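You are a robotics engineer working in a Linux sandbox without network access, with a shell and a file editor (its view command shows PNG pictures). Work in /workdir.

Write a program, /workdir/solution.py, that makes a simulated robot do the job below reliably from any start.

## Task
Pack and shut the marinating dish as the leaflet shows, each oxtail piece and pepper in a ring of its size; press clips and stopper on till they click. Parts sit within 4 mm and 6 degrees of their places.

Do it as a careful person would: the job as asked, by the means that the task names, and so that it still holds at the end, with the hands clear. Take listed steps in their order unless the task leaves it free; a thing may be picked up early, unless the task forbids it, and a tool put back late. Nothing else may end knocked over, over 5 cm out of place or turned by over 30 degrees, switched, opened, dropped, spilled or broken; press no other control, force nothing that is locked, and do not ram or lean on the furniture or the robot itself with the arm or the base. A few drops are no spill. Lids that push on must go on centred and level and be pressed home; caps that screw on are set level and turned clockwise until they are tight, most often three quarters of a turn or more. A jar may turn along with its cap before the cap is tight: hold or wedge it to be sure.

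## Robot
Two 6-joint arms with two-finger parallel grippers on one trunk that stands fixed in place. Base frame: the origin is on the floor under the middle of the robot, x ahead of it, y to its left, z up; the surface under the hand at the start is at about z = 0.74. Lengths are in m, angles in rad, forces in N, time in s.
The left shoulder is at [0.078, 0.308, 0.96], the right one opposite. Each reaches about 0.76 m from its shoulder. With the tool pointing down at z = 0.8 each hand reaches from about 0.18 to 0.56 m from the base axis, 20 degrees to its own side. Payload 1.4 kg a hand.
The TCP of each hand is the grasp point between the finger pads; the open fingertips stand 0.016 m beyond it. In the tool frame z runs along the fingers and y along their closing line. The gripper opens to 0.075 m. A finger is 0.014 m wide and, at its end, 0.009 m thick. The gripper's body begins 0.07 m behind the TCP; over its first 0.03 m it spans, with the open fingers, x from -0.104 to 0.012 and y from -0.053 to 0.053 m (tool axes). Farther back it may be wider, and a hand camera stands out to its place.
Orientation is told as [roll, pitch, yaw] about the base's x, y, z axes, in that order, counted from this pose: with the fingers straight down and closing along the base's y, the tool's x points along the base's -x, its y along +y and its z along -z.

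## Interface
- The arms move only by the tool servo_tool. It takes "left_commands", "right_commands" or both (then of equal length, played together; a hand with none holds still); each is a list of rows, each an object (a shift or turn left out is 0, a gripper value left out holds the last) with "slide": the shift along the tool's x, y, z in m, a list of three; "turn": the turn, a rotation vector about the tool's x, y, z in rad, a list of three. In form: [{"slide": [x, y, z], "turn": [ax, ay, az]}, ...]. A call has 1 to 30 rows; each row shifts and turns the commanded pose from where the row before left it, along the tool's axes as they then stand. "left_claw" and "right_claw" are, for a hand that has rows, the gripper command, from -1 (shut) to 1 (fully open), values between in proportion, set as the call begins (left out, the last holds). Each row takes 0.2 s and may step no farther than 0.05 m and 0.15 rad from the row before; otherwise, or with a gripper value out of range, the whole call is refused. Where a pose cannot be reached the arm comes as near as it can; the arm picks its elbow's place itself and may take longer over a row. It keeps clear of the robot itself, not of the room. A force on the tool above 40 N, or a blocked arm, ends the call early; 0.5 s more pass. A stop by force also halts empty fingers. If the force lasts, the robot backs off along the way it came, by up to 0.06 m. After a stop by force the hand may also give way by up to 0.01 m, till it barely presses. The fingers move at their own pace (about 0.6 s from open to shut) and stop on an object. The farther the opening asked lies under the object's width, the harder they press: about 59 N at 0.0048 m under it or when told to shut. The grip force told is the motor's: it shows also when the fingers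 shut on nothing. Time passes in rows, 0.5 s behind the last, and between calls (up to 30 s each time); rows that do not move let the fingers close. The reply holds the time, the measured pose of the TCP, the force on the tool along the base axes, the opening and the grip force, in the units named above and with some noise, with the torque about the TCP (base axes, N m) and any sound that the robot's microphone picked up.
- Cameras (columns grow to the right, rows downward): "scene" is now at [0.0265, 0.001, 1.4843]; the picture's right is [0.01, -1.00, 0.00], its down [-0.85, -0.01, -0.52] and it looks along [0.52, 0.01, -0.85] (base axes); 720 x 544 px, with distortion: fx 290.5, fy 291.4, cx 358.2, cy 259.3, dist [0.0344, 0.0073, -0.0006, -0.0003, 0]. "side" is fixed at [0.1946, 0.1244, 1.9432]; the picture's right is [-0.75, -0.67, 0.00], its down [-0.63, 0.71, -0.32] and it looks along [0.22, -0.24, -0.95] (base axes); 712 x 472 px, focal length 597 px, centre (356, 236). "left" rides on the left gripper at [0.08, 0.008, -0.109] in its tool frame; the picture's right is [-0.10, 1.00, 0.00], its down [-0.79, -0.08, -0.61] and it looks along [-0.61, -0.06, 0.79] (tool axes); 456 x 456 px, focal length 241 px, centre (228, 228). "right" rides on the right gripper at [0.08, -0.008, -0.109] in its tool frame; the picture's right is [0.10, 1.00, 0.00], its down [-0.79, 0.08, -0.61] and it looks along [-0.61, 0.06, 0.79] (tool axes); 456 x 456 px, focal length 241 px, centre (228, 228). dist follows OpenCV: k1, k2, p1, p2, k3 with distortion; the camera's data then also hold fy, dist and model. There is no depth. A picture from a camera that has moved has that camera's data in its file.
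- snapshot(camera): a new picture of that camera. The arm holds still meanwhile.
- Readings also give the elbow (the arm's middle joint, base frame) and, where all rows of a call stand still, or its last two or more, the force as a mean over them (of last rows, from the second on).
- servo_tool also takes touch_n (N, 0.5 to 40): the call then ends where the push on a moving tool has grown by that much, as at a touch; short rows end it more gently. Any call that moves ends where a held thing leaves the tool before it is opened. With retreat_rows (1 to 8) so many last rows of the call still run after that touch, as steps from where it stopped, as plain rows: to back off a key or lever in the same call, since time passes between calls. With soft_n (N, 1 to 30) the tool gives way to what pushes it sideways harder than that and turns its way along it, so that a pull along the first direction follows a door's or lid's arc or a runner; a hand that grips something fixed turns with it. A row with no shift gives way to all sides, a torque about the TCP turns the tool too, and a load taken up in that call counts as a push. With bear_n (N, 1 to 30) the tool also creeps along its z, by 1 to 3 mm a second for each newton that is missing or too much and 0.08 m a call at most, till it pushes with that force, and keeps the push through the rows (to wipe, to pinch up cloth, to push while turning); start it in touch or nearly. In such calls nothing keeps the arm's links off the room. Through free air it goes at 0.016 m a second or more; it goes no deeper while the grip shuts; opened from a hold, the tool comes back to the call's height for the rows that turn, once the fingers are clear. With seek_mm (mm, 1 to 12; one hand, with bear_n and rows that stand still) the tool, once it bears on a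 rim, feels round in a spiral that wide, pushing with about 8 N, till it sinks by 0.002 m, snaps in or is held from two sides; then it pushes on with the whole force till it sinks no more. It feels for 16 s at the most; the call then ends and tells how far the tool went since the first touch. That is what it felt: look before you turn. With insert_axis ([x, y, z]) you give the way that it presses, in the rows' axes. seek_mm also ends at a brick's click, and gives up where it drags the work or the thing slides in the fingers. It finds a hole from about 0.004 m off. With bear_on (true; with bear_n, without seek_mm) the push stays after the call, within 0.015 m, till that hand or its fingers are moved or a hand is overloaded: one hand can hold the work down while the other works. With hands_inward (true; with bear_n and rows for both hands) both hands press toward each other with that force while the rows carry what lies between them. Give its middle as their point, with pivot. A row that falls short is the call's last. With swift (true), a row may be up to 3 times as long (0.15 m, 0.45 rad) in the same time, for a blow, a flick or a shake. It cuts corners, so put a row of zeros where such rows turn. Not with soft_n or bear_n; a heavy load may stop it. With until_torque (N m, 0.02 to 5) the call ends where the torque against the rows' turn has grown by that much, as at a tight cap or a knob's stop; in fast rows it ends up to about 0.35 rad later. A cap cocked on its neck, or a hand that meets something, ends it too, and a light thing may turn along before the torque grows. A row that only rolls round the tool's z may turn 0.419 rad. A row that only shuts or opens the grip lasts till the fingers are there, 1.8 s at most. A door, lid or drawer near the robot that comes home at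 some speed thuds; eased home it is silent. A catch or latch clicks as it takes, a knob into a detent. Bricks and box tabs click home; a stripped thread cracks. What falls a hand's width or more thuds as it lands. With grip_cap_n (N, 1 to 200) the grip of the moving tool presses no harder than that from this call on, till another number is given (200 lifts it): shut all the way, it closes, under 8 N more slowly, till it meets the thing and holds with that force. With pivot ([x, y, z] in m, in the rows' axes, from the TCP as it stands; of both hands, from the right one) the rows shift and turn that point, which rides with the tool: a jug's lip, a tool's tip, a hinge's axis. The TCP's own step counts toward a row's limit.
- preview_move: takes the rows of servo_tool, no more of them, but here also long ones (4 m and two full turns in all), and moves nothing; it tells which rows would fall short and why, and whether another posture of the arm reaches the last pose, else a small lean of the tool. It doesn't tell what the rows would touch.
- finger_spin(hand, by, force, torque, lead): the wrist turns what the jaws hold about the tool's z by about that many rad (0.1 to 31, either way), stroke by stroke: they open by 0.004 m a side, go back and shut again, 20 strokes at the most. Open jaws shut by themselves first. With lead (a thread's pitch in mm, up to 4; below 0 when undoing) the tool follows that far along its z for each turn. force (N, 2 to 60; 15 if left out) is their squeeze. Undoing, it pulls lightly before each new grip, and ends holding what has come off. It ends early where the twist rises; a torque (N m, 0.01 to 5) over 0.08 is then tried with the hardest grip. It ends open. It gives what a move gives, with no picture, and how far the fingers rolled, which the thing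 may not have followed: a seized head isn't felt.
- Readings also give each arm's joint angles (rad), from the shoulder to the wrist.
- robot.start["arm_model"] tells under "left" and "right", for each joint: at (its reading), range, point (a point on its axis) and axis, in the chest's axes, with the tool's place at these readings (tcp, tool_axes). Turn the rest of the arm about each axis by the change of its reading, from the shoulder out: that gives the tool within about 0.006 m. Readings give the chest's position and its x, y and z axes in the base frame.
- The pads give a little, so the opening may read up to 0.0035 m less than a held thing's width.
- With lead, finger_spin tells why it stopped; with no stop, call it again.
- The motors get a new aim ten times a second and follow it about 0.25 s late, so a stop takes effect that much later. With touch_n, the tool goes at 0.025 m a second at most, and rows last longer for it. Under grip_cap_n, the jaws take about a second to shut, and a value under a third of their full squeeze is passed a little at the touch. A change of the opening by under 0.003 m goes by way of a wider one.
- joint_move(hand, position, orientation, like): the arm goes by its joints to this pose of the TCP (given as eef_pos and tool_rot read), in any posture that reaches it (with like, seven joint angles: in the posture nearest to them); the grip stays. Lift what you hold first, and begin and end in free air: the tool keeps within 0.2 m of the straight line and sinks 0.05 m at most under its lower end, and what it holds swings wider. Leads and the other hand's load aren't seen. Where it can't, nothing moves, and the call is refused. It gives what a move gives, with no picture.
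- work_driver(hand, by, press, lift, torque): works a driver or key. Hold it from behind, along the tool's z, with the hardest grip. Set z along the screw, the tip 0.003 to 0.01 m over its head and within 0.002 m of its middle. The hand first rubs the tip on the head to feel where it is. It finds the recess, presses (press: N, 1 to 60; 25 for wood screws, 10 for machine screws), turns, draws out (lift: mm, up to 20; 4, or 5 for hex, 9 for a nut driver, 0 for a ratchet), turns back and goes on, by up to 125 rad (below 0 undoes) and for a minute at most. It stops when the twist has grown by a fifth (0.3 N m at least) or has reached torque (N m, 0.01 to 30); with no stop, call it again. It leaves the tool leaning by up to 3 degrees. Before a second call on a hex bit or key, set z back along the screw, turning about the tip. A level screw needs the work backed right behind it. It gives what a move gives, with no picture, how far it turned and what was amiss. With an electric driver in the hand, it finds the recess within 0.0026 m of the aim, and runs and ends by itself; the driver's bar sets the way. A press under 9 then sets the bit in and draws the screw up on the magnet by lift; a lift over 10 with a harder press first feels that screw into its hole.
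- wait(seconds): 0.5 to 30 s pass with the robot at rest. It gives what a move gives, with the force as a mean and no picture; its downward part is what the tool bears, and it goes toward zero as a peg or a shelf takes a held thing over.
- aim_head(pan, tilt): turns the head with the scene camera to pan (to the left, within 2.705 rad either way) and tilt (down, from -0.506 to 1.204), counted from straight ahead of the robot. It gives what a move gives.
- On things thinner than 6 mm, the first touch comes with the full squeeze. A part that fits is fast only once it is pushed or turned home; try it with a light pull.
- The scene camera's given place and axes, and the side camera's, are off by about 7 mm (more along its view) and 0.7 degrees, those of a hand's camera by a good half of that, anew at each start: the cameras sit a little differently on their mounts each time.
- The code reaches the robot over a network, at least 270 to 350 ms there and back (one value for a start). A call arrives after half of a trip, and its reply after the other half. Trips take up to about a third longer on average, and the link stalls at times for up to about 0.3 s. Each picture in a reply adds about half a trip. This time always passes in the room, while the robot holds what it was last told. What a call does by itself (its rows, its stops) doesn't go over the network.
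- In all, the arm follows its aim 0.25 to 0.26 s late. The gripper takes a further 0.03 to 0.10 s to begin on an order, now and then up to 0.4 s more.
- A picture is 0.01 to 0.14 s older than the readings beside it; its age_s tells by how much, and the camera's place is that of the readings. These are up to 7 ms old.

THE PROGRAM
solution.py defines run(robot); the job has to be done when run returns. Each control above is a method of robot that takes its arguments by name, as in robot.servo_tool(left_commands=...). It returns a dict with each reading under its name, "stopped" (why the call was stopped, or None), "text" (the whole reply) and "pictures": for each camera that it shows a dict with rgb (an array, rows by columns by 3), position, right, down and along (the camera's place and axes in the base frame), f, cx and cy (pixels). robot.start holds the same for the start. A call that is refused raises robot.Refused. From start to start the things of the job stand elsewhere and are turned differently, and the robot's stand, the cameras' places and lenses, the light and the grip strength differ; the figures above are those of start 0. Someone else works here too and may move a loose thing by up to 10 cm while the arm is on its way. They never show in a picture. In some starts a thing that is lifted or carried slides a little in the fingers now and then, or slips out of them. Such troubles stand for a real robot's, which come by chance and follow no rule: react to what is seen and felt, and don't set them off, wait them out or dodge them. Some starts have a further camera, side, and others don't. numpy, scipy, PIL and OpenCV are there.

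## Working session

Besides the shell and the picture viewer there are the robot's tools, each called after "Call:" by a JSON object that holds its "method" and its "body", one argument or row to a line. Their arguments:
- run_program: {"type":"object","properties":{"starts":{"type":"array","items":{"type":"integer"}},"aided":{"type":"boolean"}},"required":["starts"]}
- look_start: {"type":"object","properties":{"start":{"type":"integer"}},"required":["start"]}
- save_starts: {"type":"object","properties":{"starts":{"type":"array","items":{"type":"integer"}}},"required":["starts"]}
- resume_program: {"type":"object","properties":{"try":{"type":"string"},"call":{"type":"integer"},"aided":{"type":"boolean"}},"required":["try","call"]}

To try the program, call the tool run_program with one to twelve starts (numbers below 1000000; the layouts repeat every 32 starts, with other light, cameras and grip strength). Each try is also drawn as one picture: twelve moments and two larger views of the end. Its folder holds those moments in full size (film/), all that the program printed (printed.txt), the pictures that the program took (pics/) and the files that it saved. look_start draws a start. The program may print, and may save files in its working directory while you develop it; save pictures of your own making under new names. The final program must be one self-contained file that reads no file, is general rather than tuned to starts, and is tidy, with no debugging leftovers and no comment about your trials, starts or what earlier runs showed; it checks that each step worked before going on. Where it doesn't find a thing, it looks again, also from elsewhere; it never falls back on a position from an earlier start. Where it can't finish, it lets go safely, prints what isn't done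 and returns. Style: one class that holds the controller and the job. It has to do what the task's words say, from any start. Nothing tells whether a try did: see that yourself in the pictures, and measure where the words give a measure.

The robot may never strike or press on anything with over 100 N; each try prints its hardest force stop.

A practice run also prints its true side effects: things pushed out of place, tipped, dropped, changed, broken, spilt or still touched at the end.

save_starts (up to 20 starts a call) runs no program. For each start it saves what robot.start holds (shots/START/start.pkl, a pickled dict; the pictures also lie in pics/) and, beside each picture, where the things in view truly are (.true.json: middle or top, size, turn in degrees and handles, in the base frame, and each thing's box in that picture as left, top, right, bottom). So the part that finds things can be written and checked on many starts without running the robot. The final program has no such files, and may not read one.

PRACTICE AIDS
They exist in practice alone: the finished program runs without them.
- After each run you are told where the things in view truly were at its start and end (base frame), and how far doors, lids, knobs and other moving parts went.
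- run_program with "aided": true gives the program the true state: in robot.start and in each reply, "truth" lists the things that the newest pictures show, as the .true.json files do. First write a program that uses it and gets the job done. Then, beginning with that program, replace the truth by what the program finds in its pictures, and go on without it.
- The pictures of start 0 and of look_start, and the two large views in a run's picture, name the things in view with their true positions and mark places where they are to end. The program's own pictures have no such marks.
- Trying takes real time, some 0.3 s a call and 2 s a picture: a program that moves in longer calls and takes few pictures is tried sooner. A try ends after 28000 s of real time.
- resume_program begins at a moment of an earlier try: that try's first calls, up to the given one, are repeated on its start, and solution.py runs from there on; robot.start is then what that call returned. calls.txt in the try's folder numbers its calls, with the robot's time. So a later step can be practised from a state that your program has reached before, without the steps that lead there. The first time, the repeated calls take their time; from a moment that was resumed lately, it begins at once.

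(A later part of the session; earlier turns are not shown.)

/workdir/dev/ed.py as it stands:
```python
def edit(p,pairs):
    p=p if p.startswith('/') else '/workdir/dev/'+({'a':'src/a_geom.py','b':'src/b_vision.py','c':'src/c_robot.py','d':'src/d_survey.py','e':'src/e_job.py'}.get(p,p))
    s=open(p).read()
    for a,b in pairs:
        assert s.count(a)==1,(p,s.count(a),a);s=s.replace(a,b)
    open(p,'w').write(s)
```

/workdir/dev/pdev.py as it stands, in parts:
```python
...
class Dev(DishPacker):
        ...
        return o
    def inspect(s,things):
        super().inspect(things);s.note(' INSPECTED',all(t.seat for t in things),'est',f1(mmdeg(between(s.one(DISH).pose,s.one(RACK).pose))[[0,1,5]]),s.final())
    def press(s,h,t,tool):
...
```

```bash
cd /workdir/dev; cat src/e_job.py
```

```text
    # ------------------------------------------------------------ planning a carry

    def rise(self, pose):
        """How far a thing must be lifted from this pose before it can be moved sideways."""
        return max(HOVER, TABLE + RIM * MM + 0.02 - pose[2, 3]) if self.in_dish(pose) else HOVER

    def options(self, thing, pose, makeshifts=False):
        """For each hand and grip, the cost of each turn (rows) and tilt (columns) of the hand at that pose."""
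        tables = {}
        for hand in SIDE:
            for grip in (grip for grip in thing.kind.grips if makeshifts or not grip.plain):
                poses = pose @ grip.tool(YAWS[:, None], TILTS[None])
                cost = self.strain(hand, poses) + self.strain(hand, shift(z=self.rise(pose)) @ poses, 0.6)
                cost = (cost + grip.cost) / 2 + (TILTS / (25 * DEG)) ** 2
                cost += 2.5 * self.shunning(hand, poses) + 6 * self.blindness(hand, poses)
                cost[~np.isin(ANY, grip.turns if grip.plain else ANY)] = np.inf
                reached = np.isfinite(cost)
                if reached.any():
                    room = self.room(hand, poses[reached], (grip.width + grip.spare) * MM, [thing], enough=0.02) - MM
                    cost[reached] += np.where(room < 0, np.inf, 4 * np.exp(-np.abs(room) / 0.004))
                    tables[hand, grip] = cost
        return tables

    def seatings(self, thing, seat):
        """The options at a seat: the flatter the camera looks past a small thing, the less it sees of the seat."""
        slant = 0 if thing.kind in FLAT else 2 * (np.maximum(34 * DEG + TILTS, 0) / (52 * DEG)) ** 6
        slant = (TILTS / (25 * DEG)) ** 2 if thing.kind is RACK else slant
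        return {key: cost + slant for key, cost in self.options(thing, seat.pose()).items()}

    def carries(self, thing, site, taking, leaving, turns=(0,)):
        """The cheapest carry for each turn of the thing at its source (rows) and on the site (columns)."""
        best = np.full((len(turns), 24), Carry(np.inf))
        for hand, grip in (key for key in taking if (key[0], key[1].plain or key[1]) in leaving):
            facing = np.array(grip.turns)
            source = taking[hand, grip][(facing + np.array(turns)[:, None]) % 24]
            goal = leaving[hand, grip.plain or grip][(facing + np.arange(24)[:, None]) % 24]
            cost = (source[:, None] + goal[None]).reshape(len(turns), 24, -1)
            for row, col in np.argwhere(np.isfinite(cost.min(-1))):
                i, j = divmod(cost[row, col].argmin(), len(TILTS))
                if cost[row, col].min() < best[row, col].cost:
                    best[row, col] = Carry(cost[row, col].min(), thing, site, hand, grip, YAWS[facing[i]], TILTS[j], YAWS[col])
        return best

    def direct(self, thing, seat, taking):
        """The cheapest single carry to this seat; a thing that is nearly on it keeps its heading."""
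        turns = list(thing.kind.turns)
        if self.nearly_on(thing, seat):
            turns = [min(turns, key=lambda k: abs(wrap(heading(seat.pose()) + YAWS[k] - heading(thing.pose))))]
        carries = self.carries(thing, seat, taking, self.seatings(thing, seat))
        return min(carries[0, turns], key=lambda carry: carry.cost)

    @staticmethod
    def nearly_on(thing, seat):
        return seat.final and apart(thing.pose, seat.pose()) < 0.015

    def resting_places(self, view, thing, takers, leavers):
        """Free places between the hands, each with the turns in which the thing fits there."""
        rim = thing.hull() * (1, 1, 0)
        rim = rim * (1 + 0.012 / np.linalg.norm(rim, axis=1, keepdims=True))
        cells = np.rint((rim @ SPINS[:, :3, :3].transpose(0, 2, 1))[..., 1::-1] / CELL).astype(int)
        places = []
        for colour, height in (("wood", TABLE), ("white", TABLE + 0.004)):
            free = view.chart(colour, height)
            if colour == "wood":
                own = view.on_level(view.pixels(apply(thing.pose, thing.hull() * 1.1)), height)[:, :2] - CHART[0, 0, :2]
                cv2.fillConvexPoly(free, cv2.convexHull(np.rint(own / CELL).astype(np.int32)), 1)
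                free &= CHART[..., 0] > table_edge(view, self.one(DISH).pose) + 0.008
            else:
                free &= np.any([Block(tray.pose, np.array([0.108, 0.065, 1])).distance(CHART) < 0 for tray in self.all(TRAY)], 0)
            room = cv2.distanceTransform(cv2.medianBlur(free, 3), cv2.DIST_L2, 3) * CELL
            for row, col in np.argwhere(room[::8, ::8] > np.abs(rim[:, 1]).max() * 0.9) * 8:
                covered = np.clip(cells + (row, col), 0, np.array(room.shape) - 1)
                fits = (room[covered[..., 0], covered[..., 1]] > 0).all(1)
                if fits.any():
                    places.append((Site(None, shift(*CHART[row, col, :2], height)), fits, 2 * math.exp(-room[row, col] / 0.03)))
        if thing.kind is RACK:
            crosswise = np.abs(np.sin(YAWS)) > 0.85
            places += [(Site(self.one(DISH), shift(x, 0, RIM * MM)), crosswise, 0.5) for x in (-0.03, 0.0, 0.03)]

        def effort(place):
            reach = {hand: np.linalg.norm(place[0].pose()[:2, 3] - SHOULDER[hand][:2]) for hand in SIDE}
            return place[2] + sum(min(cost + ((reach[hand] - 0.36) / 0.17) ** 2 for hand, cost in hands) for hands in (takers, leavers))

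        chosen = []
        for place in sorted(places, key=effort):
            if len(chosen) < 12 and all(place[0].host or apart(place[0].pose(), c[0].pose()) > 0.03 for c in chosen):
                chosen.append(place)
        return chosen

    def relay(self, view, thing, seat):
        """The first of two carries that bring the thing to its seat, with the cost of both."""
        taking, leaving = self.options(thing, thing.pose, True), self.seatings(thing, seat)
        takers, leavers = ([(hand, cost.min()) for (hand, _), cost in tables.items() if np.isfinite(cost).any()]
                           for tables in (taking, leaving))
        best = Carry(np.inf)
        for site, fits, _ in self.resting_places(view, thing, takers, leavers) if takers and leavers else []:
            there = self.options(thing, site.pose())
            second = self.carries(thing, seat, there, leaving, ANY)
            for k, first in enumerate(self.carries(thing, site, taking, there)[0]):
                cost = first.cost + min(carry.cost for carry in second[k, list(thing.kind.turns)])
                if fits[k] and cost < best.cost:
                    best = replace(first, cost=cost)
        return best

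    def slide_for(self, thing, seats):
        """The short slide of the dish, by the rack's tab or the lid's knob, that best frees a thing caught beside it."""
        dish, best = self.one(DISH), Carry(np.inf)
        handle = next((top for top in self.all(LID) + self.all(RACK) if top.seat), None)
        if handle is None or self.in_dish(thing.pose) or min(block.distance(thing.pose[:3, 3]) for block in dish.blocks()) > 0.12:
            return best
        start, taking = dish.pose, self.options(handle, handle.pose)
        rim = np.vstack([np.linspace(box(*bulk[:6]), np.roll(box(*bulk[:6]), 2, 0), 12).reshape(-1, 3) for bulk in DISH.bulk])
        rim = rim * (1, 1, 0) + (0, 0, 0.012)
        others = self.leaflets + [block for other in self.things if not other.seat and other is not dish for block in other.blocks()]
        for x, y, yaw in SLIDES:
            end = start @ np.linalg.inv(self.slid) @ upright(x, y, 0, yaw)
            way = np.array([start @ step(between(start, end) * share) for share in (0, 0.33, 0.67, 1)])
            room = clearance(spread_over(way, rim), others, 0.012)
            if room[1:].min() < min(0.008, room[0]) or end[0, 3] < start[0, 3] - 0.005 or apart(start, end) < 0.012:
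                continue
            self.update(dish, end)
            drag = self.carries(handle, handle.seat, taking, self.options(handle, handle.pose))[0, 0]
            freed = min(cost.min() for cost in [np.array([np.inf]), *self.options(thing, thing.pose, True).values()])
            placing = sum(min(cost.min() for cost in [np.array([40.0]), *self.options(thing, seat.pose()).values()]) for seat in seats)
            cost = drag.cost / 2 + freed + placing / len(seats) / 2 + abs(yaw) / (8 * DEG) + apart(start, end) / 0.04
            if cost < best.cost:
                spin = math.pi * round(wrap(heading(handle.pose) - heading(end)) / math.pi)
                best = replace(drag, cost=cost, spin=spin, slide=end)
            self.update(dish, start)
        return best

    def plan(self, things, seats):
        """The next carry: of a fair match of things to seats the hardest first, and by way of a resting place if need be."""
        direct = np.empty((len(things), len(seats)), object)
        for i, thing in enumerate(things):
            taking = self.options(thing, thing.pose)
            for j, seat in enumerate(seats):
                direct[i, j] = self.direct(thing, seat, taking)
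                if self.nearly_on(thing, seat) and np.isfinite(direct[i, j].cost):
                    return direct[i, j]
        costs = np.array([[min(carry.cost, 30.0) for carry in row] for row in direct])
        pairs = sorted(zip(*linear_sum_assignment(costs)), key=lambda pair: (costs[pair] > EASY, -costs[pair]))
        view = self.survey() if costs[pairs[0]] > EASY else None
        for i, j in pairs:
            best = direct[i, j]
            if best.cost > EASY:
                relay = self.relay(view, things[i], seats[j])
                best = relay if relay.cost + 0.5 < best.cost else best
            if np.isfinite(best.cost):
                return best
        best = min((self.slide_for(thing, seats) for thing in things), key=lambda carry: carry.cost)
        if not np.isfinite(best.cost):
            raise Setback("no hand can bring the " + things[0].kind.name + " to its place")
        return best

    # ------------------------------------------------------------ taking and putting

    def above(self, hand, pose, gap, least, without=()):
        """The lowest pose straight over this one that is in reach and well clear of everything."""
        poses = np.array([shift(z=least + extra) @ pose for extra in (0, 0.012, 0.024, 0.036)])
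        poses = poses[:max(1, np.isfinite(self.strain(hand, poses, 0.5)).sum())]
        return poses[np.minimum(self.room(hand, poses, gap, without), 0.018).argmax()]

    def opening(self, carry, goal):
        """The opening that leaves most room on both sides of the fingers, and the room outside them."""
        width = carry.grip.width + carry.grip.spare
        gaps = np.minimum((width + np.array([8, 4, 0])) * MM, WIDEST)
        room = np.array([self.room(carry.hand, goal[None], gap, [carry.thing])[0] for gap in gaps])
        best = np.minimum(room, (gaps - (width - 8) * MM) / 2).argmax()
        return gaps[best], room[best]

    def grasp(self, carry):
        """Close the fingers on the thing; False if a close look shows it so changed that a new plan is needed."""
        hand, thing = carry.hand, carry.thing
        planned, on_rim = thing.pose, self.on_rim(thing)
        if thing.kind in FLAT and carry.site.host and (on_rim or not self.in_dish(planned)):
            view, _ = self.host_in_view(hand, carry.site.host, near=carry.site.pose() @ turn(2, carry.spin) @ carry.grasp())
            if on_rim and self.look_closely(view, thing, 0.036) is None:
                raise Setback("the rack is not where it was seen", thing)
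        kind, before = thing.kind, thing.pose
        gap, _ = self.opening(carry, before @ carry.grasp())
        self.travel(hand, self.above(hand, before @ carry.grasp(), gap, self.rise(before), [thing]), gap)
        pose = self.look_closely(view := self.look(hand), thing)
        if pose is None:
            self.call("wait", seconds=1.5)
            pose = self.look_closely(view := self.look(hand), thing, 0.036)
        if pose is None:
            raise Setback("the " + kind.name + " is not where it was seen", thing)
        if kind is RACK and self.in_dish(before) and not thing.seat:
            self.update(self.one(DISH), thing.pose @ np.linalg.solve(before, self.one(DISH).pose))
        for other in self.things:
            if other is not thing and not other.seat and not thing.seat and not self.in_dish(pose):
                if min(block.distance(pose[:3, 3]) for block in other.blocks()) < 0.07:
                    self.look_closely(view, other, 0.018)
        turned = wrap(heading(pose) - heading(planned))
        if kind is SMALL or kind is LARGE and (carry.grip.turns == ANY or abs(wrap(turned, math.pi)) < 15 * DEG):
            carry.facing, carry.spin, turned = carry.facing - turned, carry.spin + turned, 0.0
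        goal = shift(z=pose[2, 3] - thing.pose[2, 3]) @ thing.pose @ carry.grasp()
        gap, room = self.opening(carry, goal)
        if (thing.kind is not kind or apart(pose, before) > 0.014 or abs(turned) > 12 * DEG
                or not np.isfinite(self.strain(hand, goal, 0.4)) or room < 0):
            return False
        self.close_on(carry, goal, gap, np.linalg.inv(carry.grasp(shut=True)))
        if kind in OXTAIL:
            self.check_hold(hand, self.look(hand), resting=True)
        return True

    def sidestep(self, hand, goal, without):
        """The goal, shifted a little to the side on which the hand has most room."""
        poses = np.array([shift(math.cos(yaw) * 0.0018, math.sin(yaw) * 0.0018) @ goal for yaw in YAWS])
        return poses[self.room(hand, poses, self.gap(hand), without).argmax()]

    def close_on(self, carry, goal, gap, in_hand):
        """Sink to the goal, where the thing has the given pose in the tool's frame, and shut the fingers."""
        hand, thing, arm = carry.hand, carry.thing, self.arms[carry.hand]
        self.lower(hand, goal, (0.036,), gap=gap)
        aim, free, height = goal, self.lag(hand), self.lower(hand, goal, (0.013, 0))
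        for _ in range(3):
            if height > 0.003 and (arm.aim - self.reading(hand))[2, 3] > -0.006:        # held up by friction alone
                height = self.lower(hand, aim, (0,))
            elif height > 0.005:
                self.lower(hand, aim, (height + 0.009,), end_lag=free)
                aim = self.sidestep(hand, aim, [thing])
                height = self.lower(hand, aim, (height + 0.004, 0))
        if height > 0.006:
            raise Setback("the hand does not get down to the " + thing.kind.name)
        self.drive(hand, [], 3, gap=0, grip_cap_n=18 if thing.kind is CLIP and carry.grip.plain else thing.kind.force)
        if not 0.6 * carry.grip.width < self.gap(hand) / MM < carry.grip.width + carry.grip.spare - 2:
            raise Setback("the fingers have not got the " + thing.kind.name, thing)
        arm.holds, arm.held_gap, arm.askew = thing, self.gap(hand), abs(carry.grip.skew)
        x, _, z = between(self.tool(hand), goal)[:3]
        arm.in_hand = arm.as_taken = shift(x, 0, z) @ in_hand
< truncated lines 233-441 >
...ee, force, sway)
        self.straight(hand, shift(z=HOVER) @ goal, end_lag=0)

    def put(self, carry):
        hand, site, kind = carry.hand, carry.site, carry.thing.kind
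        if carry.slide is not None:
            self.drag(carry)
        elif kind in FOOD + (RACK,) and self.nearly_on(carry.thing, site):
            self.lift(hand, 0.018)
            self.settle(carry)
        elif not site.final:
            self.touch_down(hand, self.bring(carry))
        elif kind in FOOD:
            self.lower(hand, self.bring(carry), (site.depth + 0.005, 0.017))
            self.settle(carry)
        else:
            (self.insert if kind in FLAT else self.click)(carry, self.bring(carry))
        self.stand(carry.thing, site.pose() @ turn(2, heading(self.held(hand)) - heading(site.pose())))
        return self.release(hand)

    def correct(self, carry, tool, share=1.0):
        """Take the thing with the tool in this pose, and move it by that share of the way to its seat."""
        hand, thing, site = carry.hand, carry.thing, carry.site.pose()
        seat = thing.pose @ step(between(thing.pose, site @ turn(2, self.spin_on(site, thing))) * share)
        gap = self.arms[hand].held_gap + RELEASE if thing.kind in FOOD else self.opening(carry, tool)[0]
        self.travel(hand, self.above(hand, tool, gap, self.rise(thing.pose), [thing]), gap)
        self.close_on(carry, tool, gap, np.linalg.solve(tool, thing.pose))
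        if thing.kind is RACK:
            self.lift(hand, 0.018)
        self.touch_down(hand, seat @ np.linalg.inv(self.arms[hand].in_hand), 0.004)
        self.stand(thing, seat)
        return self.release(hand)

    # ------------------------------------------------------------ checking

    def host_in_view(self, hand, host, view=None, near=None, points=None):
        """A picture of the host and its pose in it; if the given picture will not do, others are taken."""
        views = []
        while len(views) < 3:
            if view is None:
                whole = apply(self.one(DISH).pose, box(0, 0, 140, 82, 45, 45))
                view = self.go_and_look(hand, whole if points is None or views else points, views, near=near)
            pose = self.locate(view, host)
            if pose is not None:
                self.update(host, pose)
                return view, pose
            views, view = views + [view], None
        raise Setback("the " + host.kind.name + " is not where it was seen")

    @staticmethod
    def spin_on(seat, thing):
        """The turn on the seat that is nearest to the thing's heading among those that leave it well placed."""
        turned = heading(thing.pose) - heading(seat)
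        return turned if thing.kind.turns == ANY else turned - wrap(turned, math.pi)

    def measure(self, view, host_pose, thing, site):
        """How far the thing is from its site in this picture, as a step in the site's axes; None if it is not seen."""
        place, spin = host_pose @ site.offset, turn(2, self.spin_on(site.pose(), thing))
        known, thing.pose = thing.pose, place @ spin
        pose = self.locate(view, thing, 0.015, free=True)
        thing.pose = known
        if pose is None:
            return None
        miss = between(place @ spin, pose)
        self.stand(thing, site.pose() @ spin @ upright(miss[0], miss[1], 0, miss[5]))
        return miss

    @staticmethod
    def sits(kind, miss, leeway):
        highest = miss[2] + abs(miss[3]) * 0.078 + abs(miss[4]) * 0.12
        off = np.linalg.norm(miss[:2])
        if kind is LID:
            return off < 0.0032 and highest < 0.0045
        return off < leeway if kind in FOOD else off + 0.04 * abs(miss[5]) < leeway and highest < 0.009

    def confirm(self, carry, tool):
        """Look where the thing has come to rest, and set it right if need be; it is done only once it is on its seat."""
        hand, thing, site, kind = carry.hand, carry.thing, carry.site, carry.thing.kind
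        if kind in CLICKING and site.final and not self.clicked():
            thing.seat = None
            self.press(hand, thing, tool)
            thing.seat = site if self.clicked() else None
        if kind in CLICKING or thing.seat or not site.final:
            return
        for share in (1.0, 0.65, 0.65, None):
            eye = self.tool(hand) @ MOUNT[hand]
            steep = kind in FOOD and apart(eye, thing.pose) < math.tan(12 * DEG) * (eye[2, 3] - thing.pose[2, 3] - 0.03)
            points = apply(thing.pose, thing.hull()) if kind in FOOD else None
            view, host_pose = self.host_in_view(hand, site.host, self.look(hand) if steep else None, points=points)
            miss = self.measure(view, host_pose, thing, site)
            if miss is None:
                raise Setback("the " + kind.name + " is not where it was put", thing)
            leeway = min((1.4 if kind is RACK else 2.0) + 0.25 * thing.tries, 3.4) * MM
            thing.seat, thing.tries = site if self.sits(kind, miss, leeway) else None, thing.tries + 1
            if thing.seat or kind is LID or not share or np.linalg.norm(miss[:2]) > 0.008:
                return
            tool = self.correct(carry, tool, share)

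    def on_lid(self):
        return [thing for thing in self.all(*CLICKING) if thing.seat]

    def press_again(self):
        """After a pop, press the parts on the lid in turn till the missing click comes, or else see which one is off."""
        for thing in self.on_lid():
            carry = self.direct(thing, thing.seat, self.options(thing, thing.pose))
            if self.latched < len(self.on_lid()) and np.isfinite(carry.cost):
                self.park(OTHER[carry.hand])
                self.host_in_view(carry.hand, thing.seat.host, near=thing.pose @ carry.grasp())
                self.press(carry.hand, thing, thing.pose @ carry.grasp())
        if self.latched < len(self.on_lid()):
            self.inspect(self.on_lid())
        self.latched = len(self.on_lid())

    def inspect(self, things, closely=False):
        """Look whether these things are all still on their seats; those that are not count as loose again."""
        host = things[0].seat.host
        hand = min(SIDE, key=lambda hand: (not self.arms[hand].calibrated, np.linalg.norm(host.pose[:3, 3] - SHOULDER[hand])))
        self.park(OTHER[hand])
        view, dish_pose = self.host_in_view(hand, host.seat.host) if host.kind is RACK else (None, None)
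        if view:        # the rack creeps a little as it is packed
            self.measure(view, dish_pose, host, host.seat)
        view, host_pose = self.host_in_view(hand, host, view)
        for thing in things:
            known = thing.pose
            seen = thing.tries and not closely and self.measure(view, host_pose, thing, thing.seat) is not None
            if seen and apart(known, thing.pose) < 0.002:
                thing.pose = known
                if self.good_enough(thing, thing.seat):
                    continue
            miss = self.measure(*self.host_in_view(hand, host, points=apply(thing.pose, thing.hull())), thing, thing.seat)
            if miss is None or not self.sits(thing.kind, miss, 5 * MM) or not self.good_enough(thing, thing.seat):
                thing.seat = None
            if miss is None:
                raise Setback("the " + thing.kind.name + " is no longer where it was put", thing)

    def good_enough(self, thing, seat):
        """Whether the thing may stay where it is on its seat; the harder it is to set right, the more is let pass."""
        off = apart(thing.pose, seat.pose())
        if self.finishing and thing.kind in FOOD and off < 5 * MM:
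            off = self.astray(thing)
        if not min(2.55 + 0.15 * thing.tries, 3.5) * MM < off < 5 * MM:
            return off < 5 * MM
        return thing.tries > 7 or not np.isfinite(self.direct(thing, seat, self.options(thing, thing.pose)).cost)

    def centred(self, rack):
        """The pose that the rack would have in the very middle of the dish."""
        return rack.seat.pose() @ turn(2, self.spin_on(rack.seat.pose(), rack))

    def astray(self, food):
        """How far a piece is from the middle of its ring, or from where that would be if the rack were centred."""
        rack = self.one(RACK)
        return max(min(apart(food.pose, pose @ ring) for ring in RINGS) for pose in (rack.pose, self.centred(rack)))

    def touch_up(self):
        """Before the lid goes on, centre the rack and look closely at each piece; False if that has been seen to."""
        if not self.centre_rack() and self.finishing:
            return False
        self.finishing, self.stirred = True, True
        self.inspect(self.all(*FOOD), closely=True)
        self.stirred = False
        return True

    def centre_rack(self):
        """Shift the packed rack to the middle of the dish if it has crept too far out; False if there is no need."""
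        rack = self.one(RACK)
        crept = max(apart(rack.pose @ ring, self.centred(rack) @ ring) for ring in RINGS)
        if crept < (2.2 + 0.5 * self.centrings) * MM or self.centrings == 3:
            return False
        if crept < 3 * MM and max(map(self.astray, self.all(*FOOD))) < 2.7 * MM:
            return False
        carry = self.direct(rack, rack.seat, self.options(rack, rack.pose))
        if not np.isfinite(carry.cost):
            return False
        hand, self.centrings, self.stirred = carry.hand, self.centrings + 1, True
        self.park(OTHER[hand])
        self.travel(hand, shift(z=self.rise(rack.pose)) @ rack.pose @ carry.grasp(), 0.03)
        self.host_in_view(hand, rack, self.look(hand))
        self.correct(carry, rack.pose @ carry.grasp())
        return True

    # ------------------------------------------------------------ the job

    def back_off(self, hand):
        """Rise toward free air, as far as the arm reaches."""
        tool = self.tool(hand)
        poses = np.array([shift(z=height) @ tool for height in np.linspace(0, np.clip(0.87 - tool[2, 3], 0, 0.07), 8)])
        self.straight(hand, poses[np.cumprod(self.strain(hand, poses[1:], 0.0) < 9).sum()], end_lag=0)

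    def put_back(self, hand):
        """Set what the hand holds down where it came from."""
        thing, tool = self.arms[hand].holds, self.tool(hand)
        back = thing.pose @ np.linalg.inv(self.arms[hand].in_hand)
        if apart(tool, back) > 0.02 or np.linalg.norm(between(tool, back)[3:]) > 5 * DEG:
            self.back_off(hand)
            self.travel(hand, shift(z=self.rise(thing.pose)) @ back)
        return self.touch_down(hand, back)

    def let_go(self):
        """Free both hands: what is still held goes back, or else straight down till it rests."""
        for hand, arm in self.arms.items():
            if thing := arm.holds:
                if not thing.seat and (self.slipped(hand) or self.attempt(lambda: self.put_back(hand)) is None):
                    self.things = [other for other in self.things if other is not thing]
                    if self.pinching(hand):
                        self.straight(hand, shift(z=TABLE - self.held(hand)[2, 3]) @ self.tool(hand), 0.007, touch_n=10)
                arm.holds = None
                self.drive(hand, [], 3, gap=arm.held_gap + RELEASE)
            for _ in range(3):
                if self.pinching(hand):
                    self.drive(hand, [], 4, gap=self.gap(hand) + 0.008)
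            if self.tool(hand)[2, 3] < 0.85:
                self.back_off(hand)

    def to_do(self):
        """The leaflet's steps that are not done, each with its empty seats."""
        def empty(kind, offset):
            return not any(thing.seat and apart(thing.seat.offset, offset) < 0.01 for thing in self.all(kind))

        steps = [(kind, host, [offset for offset in offsets if empty(kind, offset)], depth) for kind, host, offsets, depth in STEPS]
        return [entry for entry in steps if entry[2]]

    def advance(self):
        """Make the next move of the job; False once all is done."""
        if self.latched < len(self.on_lid()):
            self.press_again()
        if self.stirred and (packed := [food for food in self.all(*FOOD) if food.seat]):
            self.inspect(packed)
        self.stirred = False
        if not self.to_do():
            return False
        kind, host, offsets, depth = self.to_do()[0]
        if kind is LID and not self.covered() and self.touch_up():
            return True
        self.scan(OXTAIL if kind in OXTAIL else (kind,))
        if not self.loose(kind):
            raise Setback("a " + kind.name + " is not to be seen", *self.loose(*OXTAIL))
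        for hand, arm in self.arms.items():
            if not arm.calibrated and (hand == "left" or kind is not RACK):
                self.calibrate(hand)
        if host is RACK:        # a rack that is off the dish's middle is partly made up for
            offsets = [step(between(self.one(RACK).pose, self.centred(self.one(RACK))) / 2) @ offset for offset in offsets]
        seats = [Site(self.one(host), offset, depth, True) for offset in offsets]
        for thing, seat in ((thing, seat) for thing in self.loose(kind) for seat in seats):
            if kind in FOOD and self.good_enough(thing, seat):
                thing.seat, self.stirred = seat, True
                return True
        carry = self.plan(self.loose(kind), seats)
        if not self.arms[carry.hand].calibrated:
            self.calibrate(carry.hand)
            return True
        self.park(OTHER[carry.hand])
        if self.grasp(carry):
            self.stirred = kind in FOOD and carry.site.final
            self.confirm(carry, self.put(carry))
        return True

    def attempt(self, *moves):
        """The result of the last of these moves, or None if one of them meets with a setback."""
        try:
            return [move() for move in moves][-1]
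        except (Setback, self.robot.Refused, ArithmeticError, ValueError, cv2.error) as setback:
            print("Setback:", *setback.args[:1])
            self.shunned += [(hand, self.tool(hand)) for hand, arm in self.arms.items() if not arm.parked]
            self.things = [thing for thing in self.things if thing.seat or thing not in setback.args[1:]]
            return None

    def run(self):
        self.call("aim_head", pan=-0.12, tilt=1.0)
        busy, idle, most = None, 0, 0
        while busy is not False and idle < PATIENCE:
            busy = self.attempt(self.advance) if busy else self.attempt(self.let_go, self.survey, self.advance)
            seated = sum(thing.seat is not None for thing in self.things)
            idle, most = 0 if seated > most else idle + 1, max(most, seated)
        self.attempt(self.let_go)
        for hand in SIDE:
            self.attempt(lambda: self.park(hand))
        missing = ", ".join(f"{len(offsets)} x {kind.name}" for kind, _, offsets, _ in self.to_do())
        print("Not done: " + missing if missing else "The dish is packed and shut.")


def run(robot):
    DishPacker(robot).run()
```

```bash
cd /workdir/dev; python - <<'E'
from ed import edit
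edit('pdev.py',[("    def inspect(s,things):\n        super().inspect(things);","    def inspect(s,things,**k):\n        super().inspect(things,**k);")])
E
echo "PATIENCE=10" > pat.py; grep -n "def inspect" -A1 pdev.py | cut -c1-120; cat feas2.py; cat feas3.py; cat src/a_geom.py
```

```text
76:    def inspect(s,things,**k):
77-        super().inspect(things,**k);s.note(' INSPECTED',all(t.seat for t in things),'est',f1(mmdeg(between(s.one(DISH
# offline: plan the whole job on the 32 layouts, from the true places
from dv import *
def tp(t):
    P=tpose(t);return P@turn(2,math.pi/2) if kindof(t) in (CLIP,LARGE,SMALL) else P
class R:
    def __init__(s,st): s.start=st
class V:
    def __init__(s,P): s.P=P
    def chart(s,c,h):
        if c=='white': return np.zeros(CHART.shape[:2],np.uint8)
        f=(CHART[...,0]>max(.17,s.P.one(DISH).pose[0,3]-.17))&(CHART[...,0]<s.P.one(DISH).pose[0,3]+.25)&(CHART[...,1]>-.6)&(CHART[...,1]<.45)
        f=f.astype(np.uint8)
        for t in s.P.things: cv2.fillConvexPoly(f,cv2.convexHull(np.rint((apply(t.pose,t.hull())[:,:2]-CHART[0,0,:2])/CELL).astype(np.int32)),0)
        return f
    def pixels(s,p): return p
    def on_level(s,p,h): return p
class P(DishPacker):
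    def survey(s): return V(s)
for n in map(int,sys.argv[1:]):
    st=pickle.load(open(f'/workdir/shots/{n}/start.pkl','rb'));T={}
    for f in glob.glob(f'/workdir/shots/{n}/pics/*.true.json'):
        j=json.load(open(f));j=j if isinstance(j,list) else j.get('things',j)
        for t in j: T[t['name'],tuple(t['centre'])]=t
    s=P(R(st));t0=time.time();s.things=[Thing(kindof(t),tp(t)) for t in T.values() if kindof(t)]
    on=[t for t in s.all(*OXTAIL) if t.pose[2,3]>.742]
    if on: s.things.append(Thing(TRAY,upright(*np.mean([t.pose[:2,3] for t in on],0),TABLE-.012,math.pi/2)))
    D=s.one(DISH).pose
    import sol;pic=st['pictures']['scene'];E=table_edge(View(pic,camera_of(pic)),D);sol.table_edge=lambda v,d:E
    s.leaflets=[Block(shift(D[0,3]+.25,D[1,3],TABLE)@turn(1,31*DEG)@shift(0.05,0,0.15),np.array([0.05,0.21,0.15]))]
    print(n,end=' ')
    for kind,host,offs,depth in STEPS:
        print('|',end='')
        for it in range(10):
            filled=[t.seat.offset for t in s.all(kind) if t.seat]
            seats=[Site(s.one(host),o,depth,True) for o in offs if not any(o is f for f in filled)]
            if not seats or not s.loose(kind): break
            try: c=s.plan(s.loose(kind),seats)
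            except Setback:
                print('FAIL',kind.name,[t.pose[:2,3].round(2).tolist() for t in s.loose(kind)],end=' ')
                for t,q in zip(s.loose(kind),seats): t.seat=q;t.pose=q.pose()
                break
            if c.slide is not None:
                m=mmdeg(between(s.one(DISH).pose,c.slide));print('SLIDE',c.hand[0],'%.0f'%c.cost,((c.slide-s.one(DISH).pose)[:2,3]*1e3).round(),m[5],end=' ');s.slid=s.slid@np.linalg.solve(s.one(DISH).pose,c.slide);s.update(s.one(DISH),c.slide);continue
            G=c.thing.pose@c.grasp();H=c.site.pose()@turn(2,c.spin)@c.grasp(True);bend=s.joints(c.hand,np.array([G,shift(z=s.rise(c.thing.pose))@G,H,shift(z=s.rise(c.site.pose()))@H]))[:,2].min()-CRANK
            print('B%.2f'%bend if bend<.5 else '',end='')
            print(f"{c.hand[0]}{'' if c.site.final else '>'}{'*%.0f,%.0f:'%(c.grip.skew/DEG,c.grip.roll/DEG) if c.grip.plain else ''}{c.cost:.0f}/{c.tilt/DEG:.0f}",end=' ')
            c.thing.pose=c.site.pose()@turn(2,c.spin)
            if c.site.final: c.thing.seat=c.site
    print('%.0fs'%(time.time()-t0))
import sys
A=sys.argv[1:];sys.argv=sys.argv[:1]
exec(open('feas2.py').read().split('for n in map')[0])
n=int(A[0]);xy=np.array(A[1:3],float)
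st=pickle.load(open(f'/workdir/shots/{n}/start.pkl','rb'));T={}
for f in glob.glob(f'/workdir/shots/{n}/pics/*.true.json'):
    j=json.load(open(f));j=j if isinstance(j,list) else j.get('things',j)
    for t in j: T[t['name'],tuple(t['centre'])]=t
s=P(R(st));s.things=[Thing(kindof(t),tp(t)) for t in T.values() if kindof(t) in (DISH,CLIP,STOPPER)]
D=s.one(DISH).pose;print(D[:3,3])
s.leaflets=[Block(shift(D[0,3]+.25,D[1,3],TABLE)@turn(1,31*DEG)@shift(0.05,0,0.15),np.array([0.05,0.21,0.15]))]
th=min(s.things,key=lambda t:np.linalg.norm(t.pose[:2,3]-xy));print(th.pose[:3,3],heading(th.pose)/DEG)
for t in s.things: print(t.kind.name,t.pose[:2,3],end=';')
out=[]
for hand in SIDE:
  for g in th.kind.grips:
    for f in g.turns:
      for tl in TILTS:
        p=th.pose@g.tool(YAWS[f],tl);a=float(s.strain(hand,p));b=float(s.strain(hand,shift(z=.045)@p,.6));r=s.room(hand,p[None],(g.width+g.spare)*MM,[th],enough=.02)[0]
        if np.isfinite(a): out.append((r*1e3,hand,g.width,g.skew/DEG,g.roll/DEG,g.beyond,f*15,tl/DEG,a,b))
print()
for o in sorted(out,reverse=True)[:8]: print(*[x if isinstance(x,str) else round(x,1) for x in o])
if len(A)>3:
  for dx,dy in ((.042,0),(.03,-.03),(0,-.042),(.3,0)):
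    s.update(s.one(DISH),shift(dx,dy)@D);o=s.options(th,th.pose,True)
    b=sorted((c.min(),h,g.width,round(g.skew/DEG),round(g.roll/DEG),g.beyond,np.unravel_index(c.argmin(),c.shape)) for (h,g),c in o.items())[:3]
    print(dx,dy,[(round(x[0],1),*x[1:6],int(x[6][0])*15,round(TILTS[x[6][1]]/DEG)) for x in b])
"""Pack the marinating dish with rack, peppers and oxtail, then shut it with lid, clips and stopper."""
import copy
import math
from dataclasses import dataclass, field, replace

import cv2
import numpy as np
from scipy.optimize import least_squares, linear_sum_assignment
from scipy.spatial.transform import Rotation

MM = 0.001
DEG = math.pi / 180
TABLE = 0.74
SIDE = {"right": 1, "left": -1}
OTHER = {"right": "left", "left": "right"}


# ---------------------------------------------------------------- poses (4 x 4 matrices)

def shift(x=0.0, y=0.0, z=0.0):
    pose = np.eye(4)
    pose[:3, 3] = x, y, z
    return pose


def turn(axis, angle):
    """Turn about axis 0, 1 or 2; an array of angles gives an array of poses."""
    angle = np.asarray(angle, float)
    pose = np.tile(np.eye(4), angle.shape + (1, 1))
    i, j = (axis + 1) % 3, (axis + 2) % 3
    pose[..., i, i] = pose[..., j, j] = np.cos(angle)
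    pose[..., j, i] = np.sin(angle)
    pose[..., i, j] = -np.sin(angle)
    return pose


def upright(x, y, z, yaw=0.0):
    return shift(x, y, z) @ turn(2, yaw)


def step(twist):
    """The pose that a shift (first three numbers) and a rotation vector (last three) lead to."""
    pose = shift(*twist[:3])
    pose[:3, :3] = cv2.Rodrigues(np.array(twist[3:6], float))[0]
    return pose


def between(a, b):
    """The step from pose a to pose b, in the axes of a."""
    pose = np.linalg.solve(a, b)
    return np.r_[pose[:3, 3], Rotation.from_matrix(pose[:3, :3]).as_rotvec()]


def apply(pose, points):
    return np.asarray(points) @ pose[:3, :3].T + pose[:3, 3]


def spread_over(poses, points):
    return points @ poses[:, :3, :3].transpose(0, 2, 1) + poses[:, None, :3, 3]


def heading(pose):
    return math.atan2(pose[1, 0] - pose[0, 1], pose[0, 0] + pose[1, 1])


def lean(pose):
    return math.acos(min(1.0, max(-1.0, pose[2, 2])))


def apart(a, b):
    return math.hypot(a[0, 3] - b[0, 3], a[1, 3] - b[1, 3])


def wrap(angle, period=2 * math.pi):
    return (angle + period / 2) % period - period / 2


DOWN = np.diag([-1.0, 1.0, -1.0, 1.0])


# ---------------------------------------------------------------- the arms

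SHOULDER = {"right": np.array([0.06, -0.3, 0.96]), "left": np.array([0.06, 0.3, 0.96])}
UPPER_ARM, FOREARM, CRANK, WRIST = 0.264, math.hypot(0.06, 0.245), math.atan2(0.06, 0.245), 0.074
FLANGE = np.array([0.044, 0.0, 0.1663])
LOWEST = np.array([-2.4, -1.536, CRANK, -1.536, -1.536, -2.059])
HIGHEST = np.array([2.4, 2.059, 3.054, 1.536, 1.536, 2.059])
STIFFNESS = np.array([80.0, 80.0, 80.0, 10.0, 10.0, 10.0])      # N m a radian
MOUNT = {hand: upright(0.0801, -side * 0.0079, -0.1093, (90 - side * 5.6) * DEG) @ turn(0, -37.74 * DEG)
         for hand, side in SIDE.items()}                        # the camera in the tool's frame, as it is told


def forward(hand, q):
    return (upright(*SHOULDER[hand], q[0]) @ shift(0.02) @ turn(1, q[1]) @ shift(z=UPPER_ARM) @ turn(1, q[2])
            @ shift(-0.06, 0, 0.245) @ turn(1, q[3]) @ shift(z=WRIST) @ turn(0, q[4]) @ turn(2, q[5]) @ shift(*FLANGE))


def inverse(hand, pose):
    """Joint angles for one tool pose or an array of them; a pose too far away gives a straight elbow."""
    axes = pose[..., :3, :3]
    wrist = pose[..., :3, 3] - axes @ FLANGE - SHOULDER[hand]
    swing = np.arctan2(wrist[..., 1], wrist[..., 0])
    m = turn(2, -swing)[..., :3, :3] @ axes
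    pitch = np.arctan2(m[..., 0, 2], m[..., 2, 2]) % (2 * math.pi)
    out = np.hypot(wrist[..., 0], wrist[..., 1]) - 0.02 - WRIST * np.sin(pitch)
    up = wrist[..., 2] - WRIST * np.cos(pitch)
    bend = np.arccos(np.clip((out ** 2 + up ** 2 - UPPER_ARM ** 2 - FOREARM ** 2) / (2 * UPPER_ARM * FOREARM), -1, 1))
    raised = np.arctan2(out, up) - np.arctan2(FOREARM * np.sin(bend), UPPER_ARM + FOREARM * np.cos(bend))
    return np.stack([swing, raised, bend + CRANK, pitch - raised - bend - CRANK,
                     np.arcsin(np.clip(-m[..., 1, 2], -1, 1)), np.arctan2(m[..., 1, 0], m[..., 1, 1])], -1)


def give(hand, q):
    """By how much the joints' aims must lead for each newton that the tool is to push along x, y and z."""
    slopes = np.array([(forward(hand, q + 1e-5 * axis) - forward(hand, q))[:3, 3] / 1e-5 for axis in np.eye(6)])
    return slopes / STIFFNESS[:, None]


def gripper_outline():
    """Points on the edges of the shut gripper, and for each the way in which it moves as the jaws open."""
    def line(a, b, spacing):
        return np.linspace(a, b, int(np.linalg.norm(np.subtract(a, b)) / spacing) + 2)

    steps = [(16, -7, 7, 9.5, 4.5), (4.5, -34, 7, 10, 4.5), (-13, -54, 8, 18, 5), (-32.5, -104, 12, 20, 8)]
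    finger = np.vstack([np.vstack([line((fin, y, z), (back, y, z), spacing) for y in (0, thick)]
                                  + [[(x, thick / 2, z) for x in (fin, back)]]
                                  + [[(x, y, z - 9) for x in (fin, back) for y in (0, thick)]])
                        for z, fin, back, thick, spacing in steps])
    body = [line((x, -53, z), (x, 53, z), 18) for x in (-104, 12) for z in (-62, -100)]
    body += [line((-104, y, -62), (12, y, -62), 18) for y in (-53, 53)]
    body += [line((12, y, -102), (66, y, -102), 14) for y in (-14, 14)]
    body += [line((x, -22, z), (x, 22, z), 15) for x, z in ((62, -104), (82, -92), (100, -108), (98, -132))]
    body = np.vstack(body)
    points = np.vstack([finger, finger * (1, -1, 1), body]) * MM
    return points, np.outer(np.repeat([0.5, -0.5, 0.0], [len(finger), len(finger), len(body)]), (0, 1, 0))


GRIPPER, GRIPPER_OPENS = gripper_outline()
FINGER = np.array([(x, y, z) for z, fin, back, thick in ((16, -7, 7, 9), (-24, -37, 9, 14), (-54, -104, 12, 17))
                   for x in (fin, back) for y in (0, thick)]) * MM     # as the camera sees it, level by level
WIDEST = 0.075
PINCH = 0.010       # how far beyond the TCP the pads hold a part


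@dataclass
class Block:
    """An obstacle: a box about the origin of its pose, with rounded upright edges."""
    pose: np.ndarray
    half: np.ndarray
    corner: float = 0.0

    def distance(self, points):
        over = np.abs((points - self.pose[:3, 3]) @ self.pose[:3, :3]) - self.half
        x, y, z = over[..., 0] + self.corner, over[..., 1] + self.corner, over[..., 2]
        flat = np.hypot(np.maximum(x, 0), np.maximum(y, 0)) + np.minimum(np.maximum(x, y), 0) - self.corner
        return np.hypot(np.maximum(flat, 0), np.maximum(z, 0)) + np.minimum(np.maximum(flat, z), 0)


def clearance(points, blocks, enough):
    """For each row of points, the least distance to the table and to the blocks, as far as it is under enough."""
    cloud = points.reshape(-1, 3)
    x, y, z = np.ascontiguousarray(cloud.T)
    least = np.minimum(z - TABLE, enough)
    low, high = np.array([x.min(), y.min(), z.min()]), np.array([x.max(), y.max(), z.max()])
    for block in blocks:
        middle, reach = block.pose[:3, 3], np.abs(block.pose[:3, :3]) @ block.half + enough
        if (low < middle + reach).all() and (high > middle - reach).all():
            near = np.flatnonzero(z < middle[2] + reach[2])
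            near = near[(np.abs(x[near] - middle[0]) < reach[0]) & (np.abs(y[near] - middle[1]) < reach[1])]
            least[near] = np.minimum(least[near], block.distance(cloud[near]))
    return least.reshape(points.shape[:-1]).min(-1)
```

```bash
cd /workdir/dev; sed -n 230,445p src/e_job.py
```

```text
        arm.holds, arm.held_gap, arm.askew = thing, self.gap(hand), abs(carry.grip.skew)
        x, _, z = between(self.tool(hand), goal)[:3]
        arm.in_hand = arm.as_taken = shift(x, 0, z) @ in_hand

    def held(self, hand):
        return self.tool(hand) @ self.arms[hand].in_hand

    def slipped(self, hand):
        return self.gap(hand) < self.arms[hand].held_gap - 0.0075

    def pinching(self, hand):
        return self.gap(hand) > 0.003 and self.state[hand + "_finger_force"] > 5

    def risen(self, hand, tool, height):
        """The tool's pose that much higher, leaning back a little if the arm would else be stretched out."""
        leans, pivot = np.arange(4) * 2 * DEG, upright(*tool[:3, 3], self.arms[hand].swing)
        poses = shift(z=height) @ pivot @ turn(1, -leans) @ np.linalg.inv(pivot) @ tool
        return poses[(self.strain(hand, poses, 0.0) + leans / DEG).argmin()]

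    def lift(self, hand, height):
        if not self.straight(hand, self.risen(hand, self.tool(hand), height)):
            raise Setback("the " + hand + " hand does not come up")

    def check_hold(self, hand, view, resting=False):
        """See how the held thing lies in the fingers now; False if the picture does not tell."""
        arm = self.arms[hand]
        thing, kind = arm.holds, arm.holds.kind
        if self.slipped(hand):
            raise Setback("the " + kind.name + " has slipped")
        guess = view.tool @ arm.in_hand
        along = np.kron(np.eye(2), guess[:3, :3].T @ view.tool[:3, :3])
        tips = 0.05 if kind in FLAT else 0.005
        across, twist = (0.0025, 0.15) if kind in OXTAIL else (0.0012, 0.025 if kind in FLAT else 0.006)
        twist = max(twist, arm.askew / 2)
        spread = along @ np.diag([0.004, across, 0.002, tips / 3, tips, 0])
        spread = spread @ spread.T + np.diag([0, 0, 0, 1e-8, 1e-8, twist ** 2])
        looks, view = self.guise(thing), self.unobstructed(view, thing)
        start = search(looks, view, guess, 0.008, np.linspace(-2, 2, 21 if arm.askew else 5) * twist, 0.002)
        sight = fit(looks, view, guess, spread, (6, 5, 3, 2, 2), start)
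        if sight.support < 0.4:
            return False
        if kind not in FLAT:        # the picture tells the bearing; the distance follows from the way the thing was taken
            middle, expected = (apply(pose, (0, 0, kind.patch[1] * MM)) for pose in (sight.pose, view.tool @ arm.as_taken))
            ray = (middle - view.camera[:3, 3]) / np.linalg.norm(middle - view.camera[:3, 3])
            slide = np.linalg.norm(np.cross(ray, expected - middle))
            weight = ray / np.square((0.0025, 0.0025, 0.0012) if resting else (0.0012, 0.0012, 0.001 + slide))
            sight.pose = shift(*ray * (weight @ (expected - middle)) / (weight @ ray)) @ sight.pose
        arm.in_hand = np.linalg.solve(view.tool, sight.pose)
        arm.as_taken = arm.in_hand if resting else arm.as_taken
        return True

    def take_aim(self, carry, span=0.024, floor=None):
        """The tool's pose that has the held thing on its site, by sight; floor is the tool's z where it was felt to rest."""
        hand, host, arm = carry.hand, carry.site.host, self.arms[carry.hand]
        view = self.look(hand)
        seen, site = self.check_hold(hand, view), carry.site.pose()
        if host and carry.thing.kind is not RACK:       # the rack hides the dish, which was looked at before
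            pose = self.locate(view, host, span)
            if pose is not None and apart(pose @ carry.site.offset, site) < span + 0.002:
                self.update(host, pose)
                site = shift(*(pose @ carry.site.offset - carry.site.pose())[:3, 3]) @ carry.site.pose()
            elif span > 0.01:           # from close by, a poor picture only leaves the last estimate as it is
                raise Setback("the " + host.kind.name + " is not where it was seen")
        if floor is not None and seen and carry.thing.kind in FOOD:
            held = view.tool @ arm.in_hand
            ray = apply(held, (0, 0, carry.thing.kind.patch[1] * MM)) - view.camera[:3, 3]
            sunk = (site - held + view.tool)[2, 3] - floor
            arm.in_hand = arm.as_taken = np.linalg.solve(view.tool, shift(*ray * sunk / ray[2]) @ held)
        return self.placing(carry, site, view.tool)

    def placing(self, carry, site, tool):
        """The tool's pose that has the held thing on the site; where any heading will do, it is turned as the given pose."""
        arm, kind = self.arms[carry.hand], carry.thing.kind
        goal = site @ turn(2, carry.spin) @ np.linalg.inv(arm.in_hand)
        if kind.turns == ANY or arm.askew and (kind is CLIP or not np.isfinite(self.strain(carry.hand, goal, 0.6))):
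            return shift(*(site - tool @ arm.in_hand)[:3, 3]) @ tool
        return goal

    def release(self, hand):
        """Open the fingers and rise; return the pose in which the tool let go."""
        arm, tool = self.arms[hand], self.tool(hand)
        arm.holds = None
        self.drive(hand, [], 3, gap=arm.held_gap + RELEASE)
        self.straight(hand, self.risen(hand, tool, self.rise(tool @ arm.in_hand)), end_lag=0)
        return tool

    def bring(self, carry):
        """Lift the thing and carry it to over its site; return the tool's pose that has it on the site."""
        hand, site, grip = carry.hand, carry.site.pose(), carry.grip.plain or carry.grip
        self.lift(hand, self.rise(carry.thing.pose) + 0.005)
        if carry.grip.skew and carry.thing.kind is RACK:
            self.check_hold(hand, self.look(hand))
        goal = self.placing(carry, site, site @ turn(2, carry.spin) @ grip.tool(carry.facing, carry.tilt))
        self.travel(hand, shift(z=self.rise(site) + 0.004) @ goal)
        return self.take_aim(carry)

    def drag(self, carry):
        """Slide the dish by the held thing, with no more force than it takes, then ease off."""
        hand, dish = carry.hand, self.one(DISH)
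        start, lag, force = self.tool(hand), self.lag(hand), 5
        goal = carry.slide @ np.linalg.inv(dish.pose) @ start
        while apart(before := self.tool(hand), goal) > 0.005 and force < 28:
            way = (goal - before)[:3, 3] * (1, 1, 0)
            q = self.joints(hand, shift(*-way) @ goal)
            aim = q + lag + give(hand, q) @ way * force / np.linalg.norm(way)
            self.lead(hand, [aim])
            force += 2 if apart(self.tool(hand), goal) > apart(before, goal) - 0.002 else 0
        self.glide(hand, [self.tool(hand)], end_lag=lag)
        moved = self.tool(hand) @ np.linalg.inv(start) @ dish.pose
        self.slid = self.slid @ np.linalg.solve(dish.pose, upright(*moved[:2, 3], dish.pose[2, 3], heading(moved)))
        self.update(dish, moved)
        if not any(clip.seat for clip in self.all(CLIP)):
            carry.thing.seat = None

    def settle(self, carry):
        """Set a thing down in the middle of its seat; only while it rests does a picture tell well how far off it is."""
        hand, thing = carry.hand, carry.thing
        goal, start, caught = self.take_aim(carry, 0.006), 0.011, 0
        while (height := self.touch_down(hand, goal, start)) > 0.0055:      # on the ring's wall, or the hand on the dish's rim
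            if (caught := caught + 1) > 3:
                raise Setback("the " + thing.kind.name + " does not go down")
            on_wall = height < (0.013 if self.room(hand, goal[None], self.gap(hand), [thing])[0] > 0.004 else 0.0095)
            goal = self.take_aim(carry, 0.004, goal[2, 3] + height - WALL if on_wall else None)
            start = self.height(hand, goal) + 0.001
            for _ in range(0 if on_wall else min(caught, 2)):
                goal = self.sidestep(hand, goal, [thing])
        floor = goal[2, 3] + height
        for leeway in (0.0013, 0.0017, 0.0022):     # an early stop may be friction, so it counts by half
            miss = (self.take_aim(carry, 0.004, floor - max(height, 0) / 2) - self.tool(hand))[:2, 3]
            if np.linalg.norm(miss) < leeway + 0.0007 * caught:
                return
            miss *= min(1, 0.004 / np.linalg.norm(miss))
            goal = shift(*miss, floor - self.tool(hand)[2, 3]) @ self.tool(hand)
            if height > 0.0025:     # it may rest on the ring's wall, and would drag the rack along
                sunk = self.touch_down(hand, goal, 0.005)
                floor, height = floor + sunk, height + sunk
            else:
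                self.home_in(hand, shift(z=CLEAR) @ goal, self.lag(hand))

    def insert(self, carry, goal):
        """Lead the rack or the lid past the dish's rim; where it catches, the torque tells on which side."""
        hand, depth, lid = carry.hand, carry.site.depth, carry.thing.kind is LID
        through = -0.004 if lid else depth - 0.016
        way, hint, untried = None, np.zeros(3), [carry.site.pose()[:3, :2] @ way for way in AROUND]
        for sway in (0, 0, 3, 3, 5, 5):
            self.lower(hand, goal, (depth + 0.024,))
            if way is not None:
                goal = shift(*way * (0.0015 if lid else 0.003)) @ self.take_aim(carry, 0.006)
            self.lower(hand, goal, (depth + 0.012,))
            lag, free = self.lag(hand), self.state[hand + "_torque"]
            self.touch_down(hand, shift(z=through + 0.012) @ goal, depth - through - 0.008)
            height = self.lower(hand, goal, (through,))
            x, y, _ = np.subtract(self.state[hand + "_torque"], free)
            if height > through + 0.008 and sway:
                self.push(hand, goal, lag, 3, sway)
                height = self.lower(hand, goal, (through,))
            if height < through + 0.008:
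                break
            hint += np.array([y, -x, 0]) / (math.hypot(x, y) + 0.05)
            way = untried.pop(np.argmax(untried @ hint / np.linalg.norm(untried, axis=1)))
        if lid:
            self.push(hand, goal, lag, 3, 2)
            self.push(hand, goal, lag, 12)
        elif (height > through + 0.008 or self.lower(hand, goal, (0.026, 0.021)) > 0.033
              or all(self.touch_down(hand, goal) > 0.013 for _ in range(2))):
            raise Setback("the rack does not go in")

    def clicked(self):
        return self.heard.rfind("snap") > self.heard.rfind("pop")

    def click(self, carry, goal):
        """Lead a clip or the stopper in by sight, and press till it clicks."""
        hand, depth, self.heard = carry.hand, carry.site.depth, ""

        def aim(nudge):
            return shift(*carry.site.pose()[:3, :2] @ nudge) @ self.take_aim(carry, 0.004)

        def is_in(least):       # a stopper that is held a little askew clicks only once it is let go and pressed
            return self.clicked() or carry.thing.kind is STOPPER and self.height(hand, goal) < least

        for nudge in NUDGES:
            self.lower(hand, goal, (depth + 0.015, depth + 0.006))
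            goal = aim(nudge)
            if apart(goal, self.tool(hand)) > 0.0015:
                self.lower(hand, goal, (depth + 0.003,))
            free = self.lag(hand)
            leaning = free + give(hand, self.joints(hand, goal)) @ (0, 0, -2.5)
            if self.lower(hand, goal, (depth - 0.008,)) < depth - 0.003 and not self.clicked():
                goal = aim(nudge)
                self.lower(hand, goal, (-0.003,))
                for force, sway in ((2, 0), (1, 2), (1, 3.5), (10, 0)):
                    if not is_in(0.002):
                        self.push(hand, goal, leaning, force, sway)
            if is_in(0.004):
                carry.thing.seat = carry.site
                return self.glide(hand, [self.tool(hand)], end_lag=leaning)
            self.straight(hand, shift(z=depth + 0.022) @ goal, 0.01, end_lag=free)
        raise Setback("the " + carry.thing.kind.name + " does not go in")

    def press(self, hand, thing, tool):
        """Press a clip or the stopper home with the shut fingertips, the hand turned as in the given pose."""
        top = thing.pose[:3, 3] + (0, 0, thing.hull()[:, 2].max())
        goal = shift(*top - apply(tool, (np.clip(-40 * tool[2, 0], -7, 7) * MM, 0, 16 * MM))) @ tool
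        self.heard = ""
        self.travel(hand, shift(z=0.03) @ goal)
        self.drive(hand, [], 4, gap=0, grip_cap_n=30)
        self.lower(hand, goal, (0.016, 0.007))
        free = self.lag(hand)
        self.lower(hand, goal, (-0.003,))
        for force, sway in ((6, 0), (14, 0), (8, 2), (22, 0)):
            if not self.clicked():
                self.push(hand, goal, free, force, sway)
        self.straight(hand, shift(z=HOVER) @ goal, end_lag=0)

    def put(self, carry):
        hand, site, kind = carry.hand, carry.site, carry.thing.kind
```

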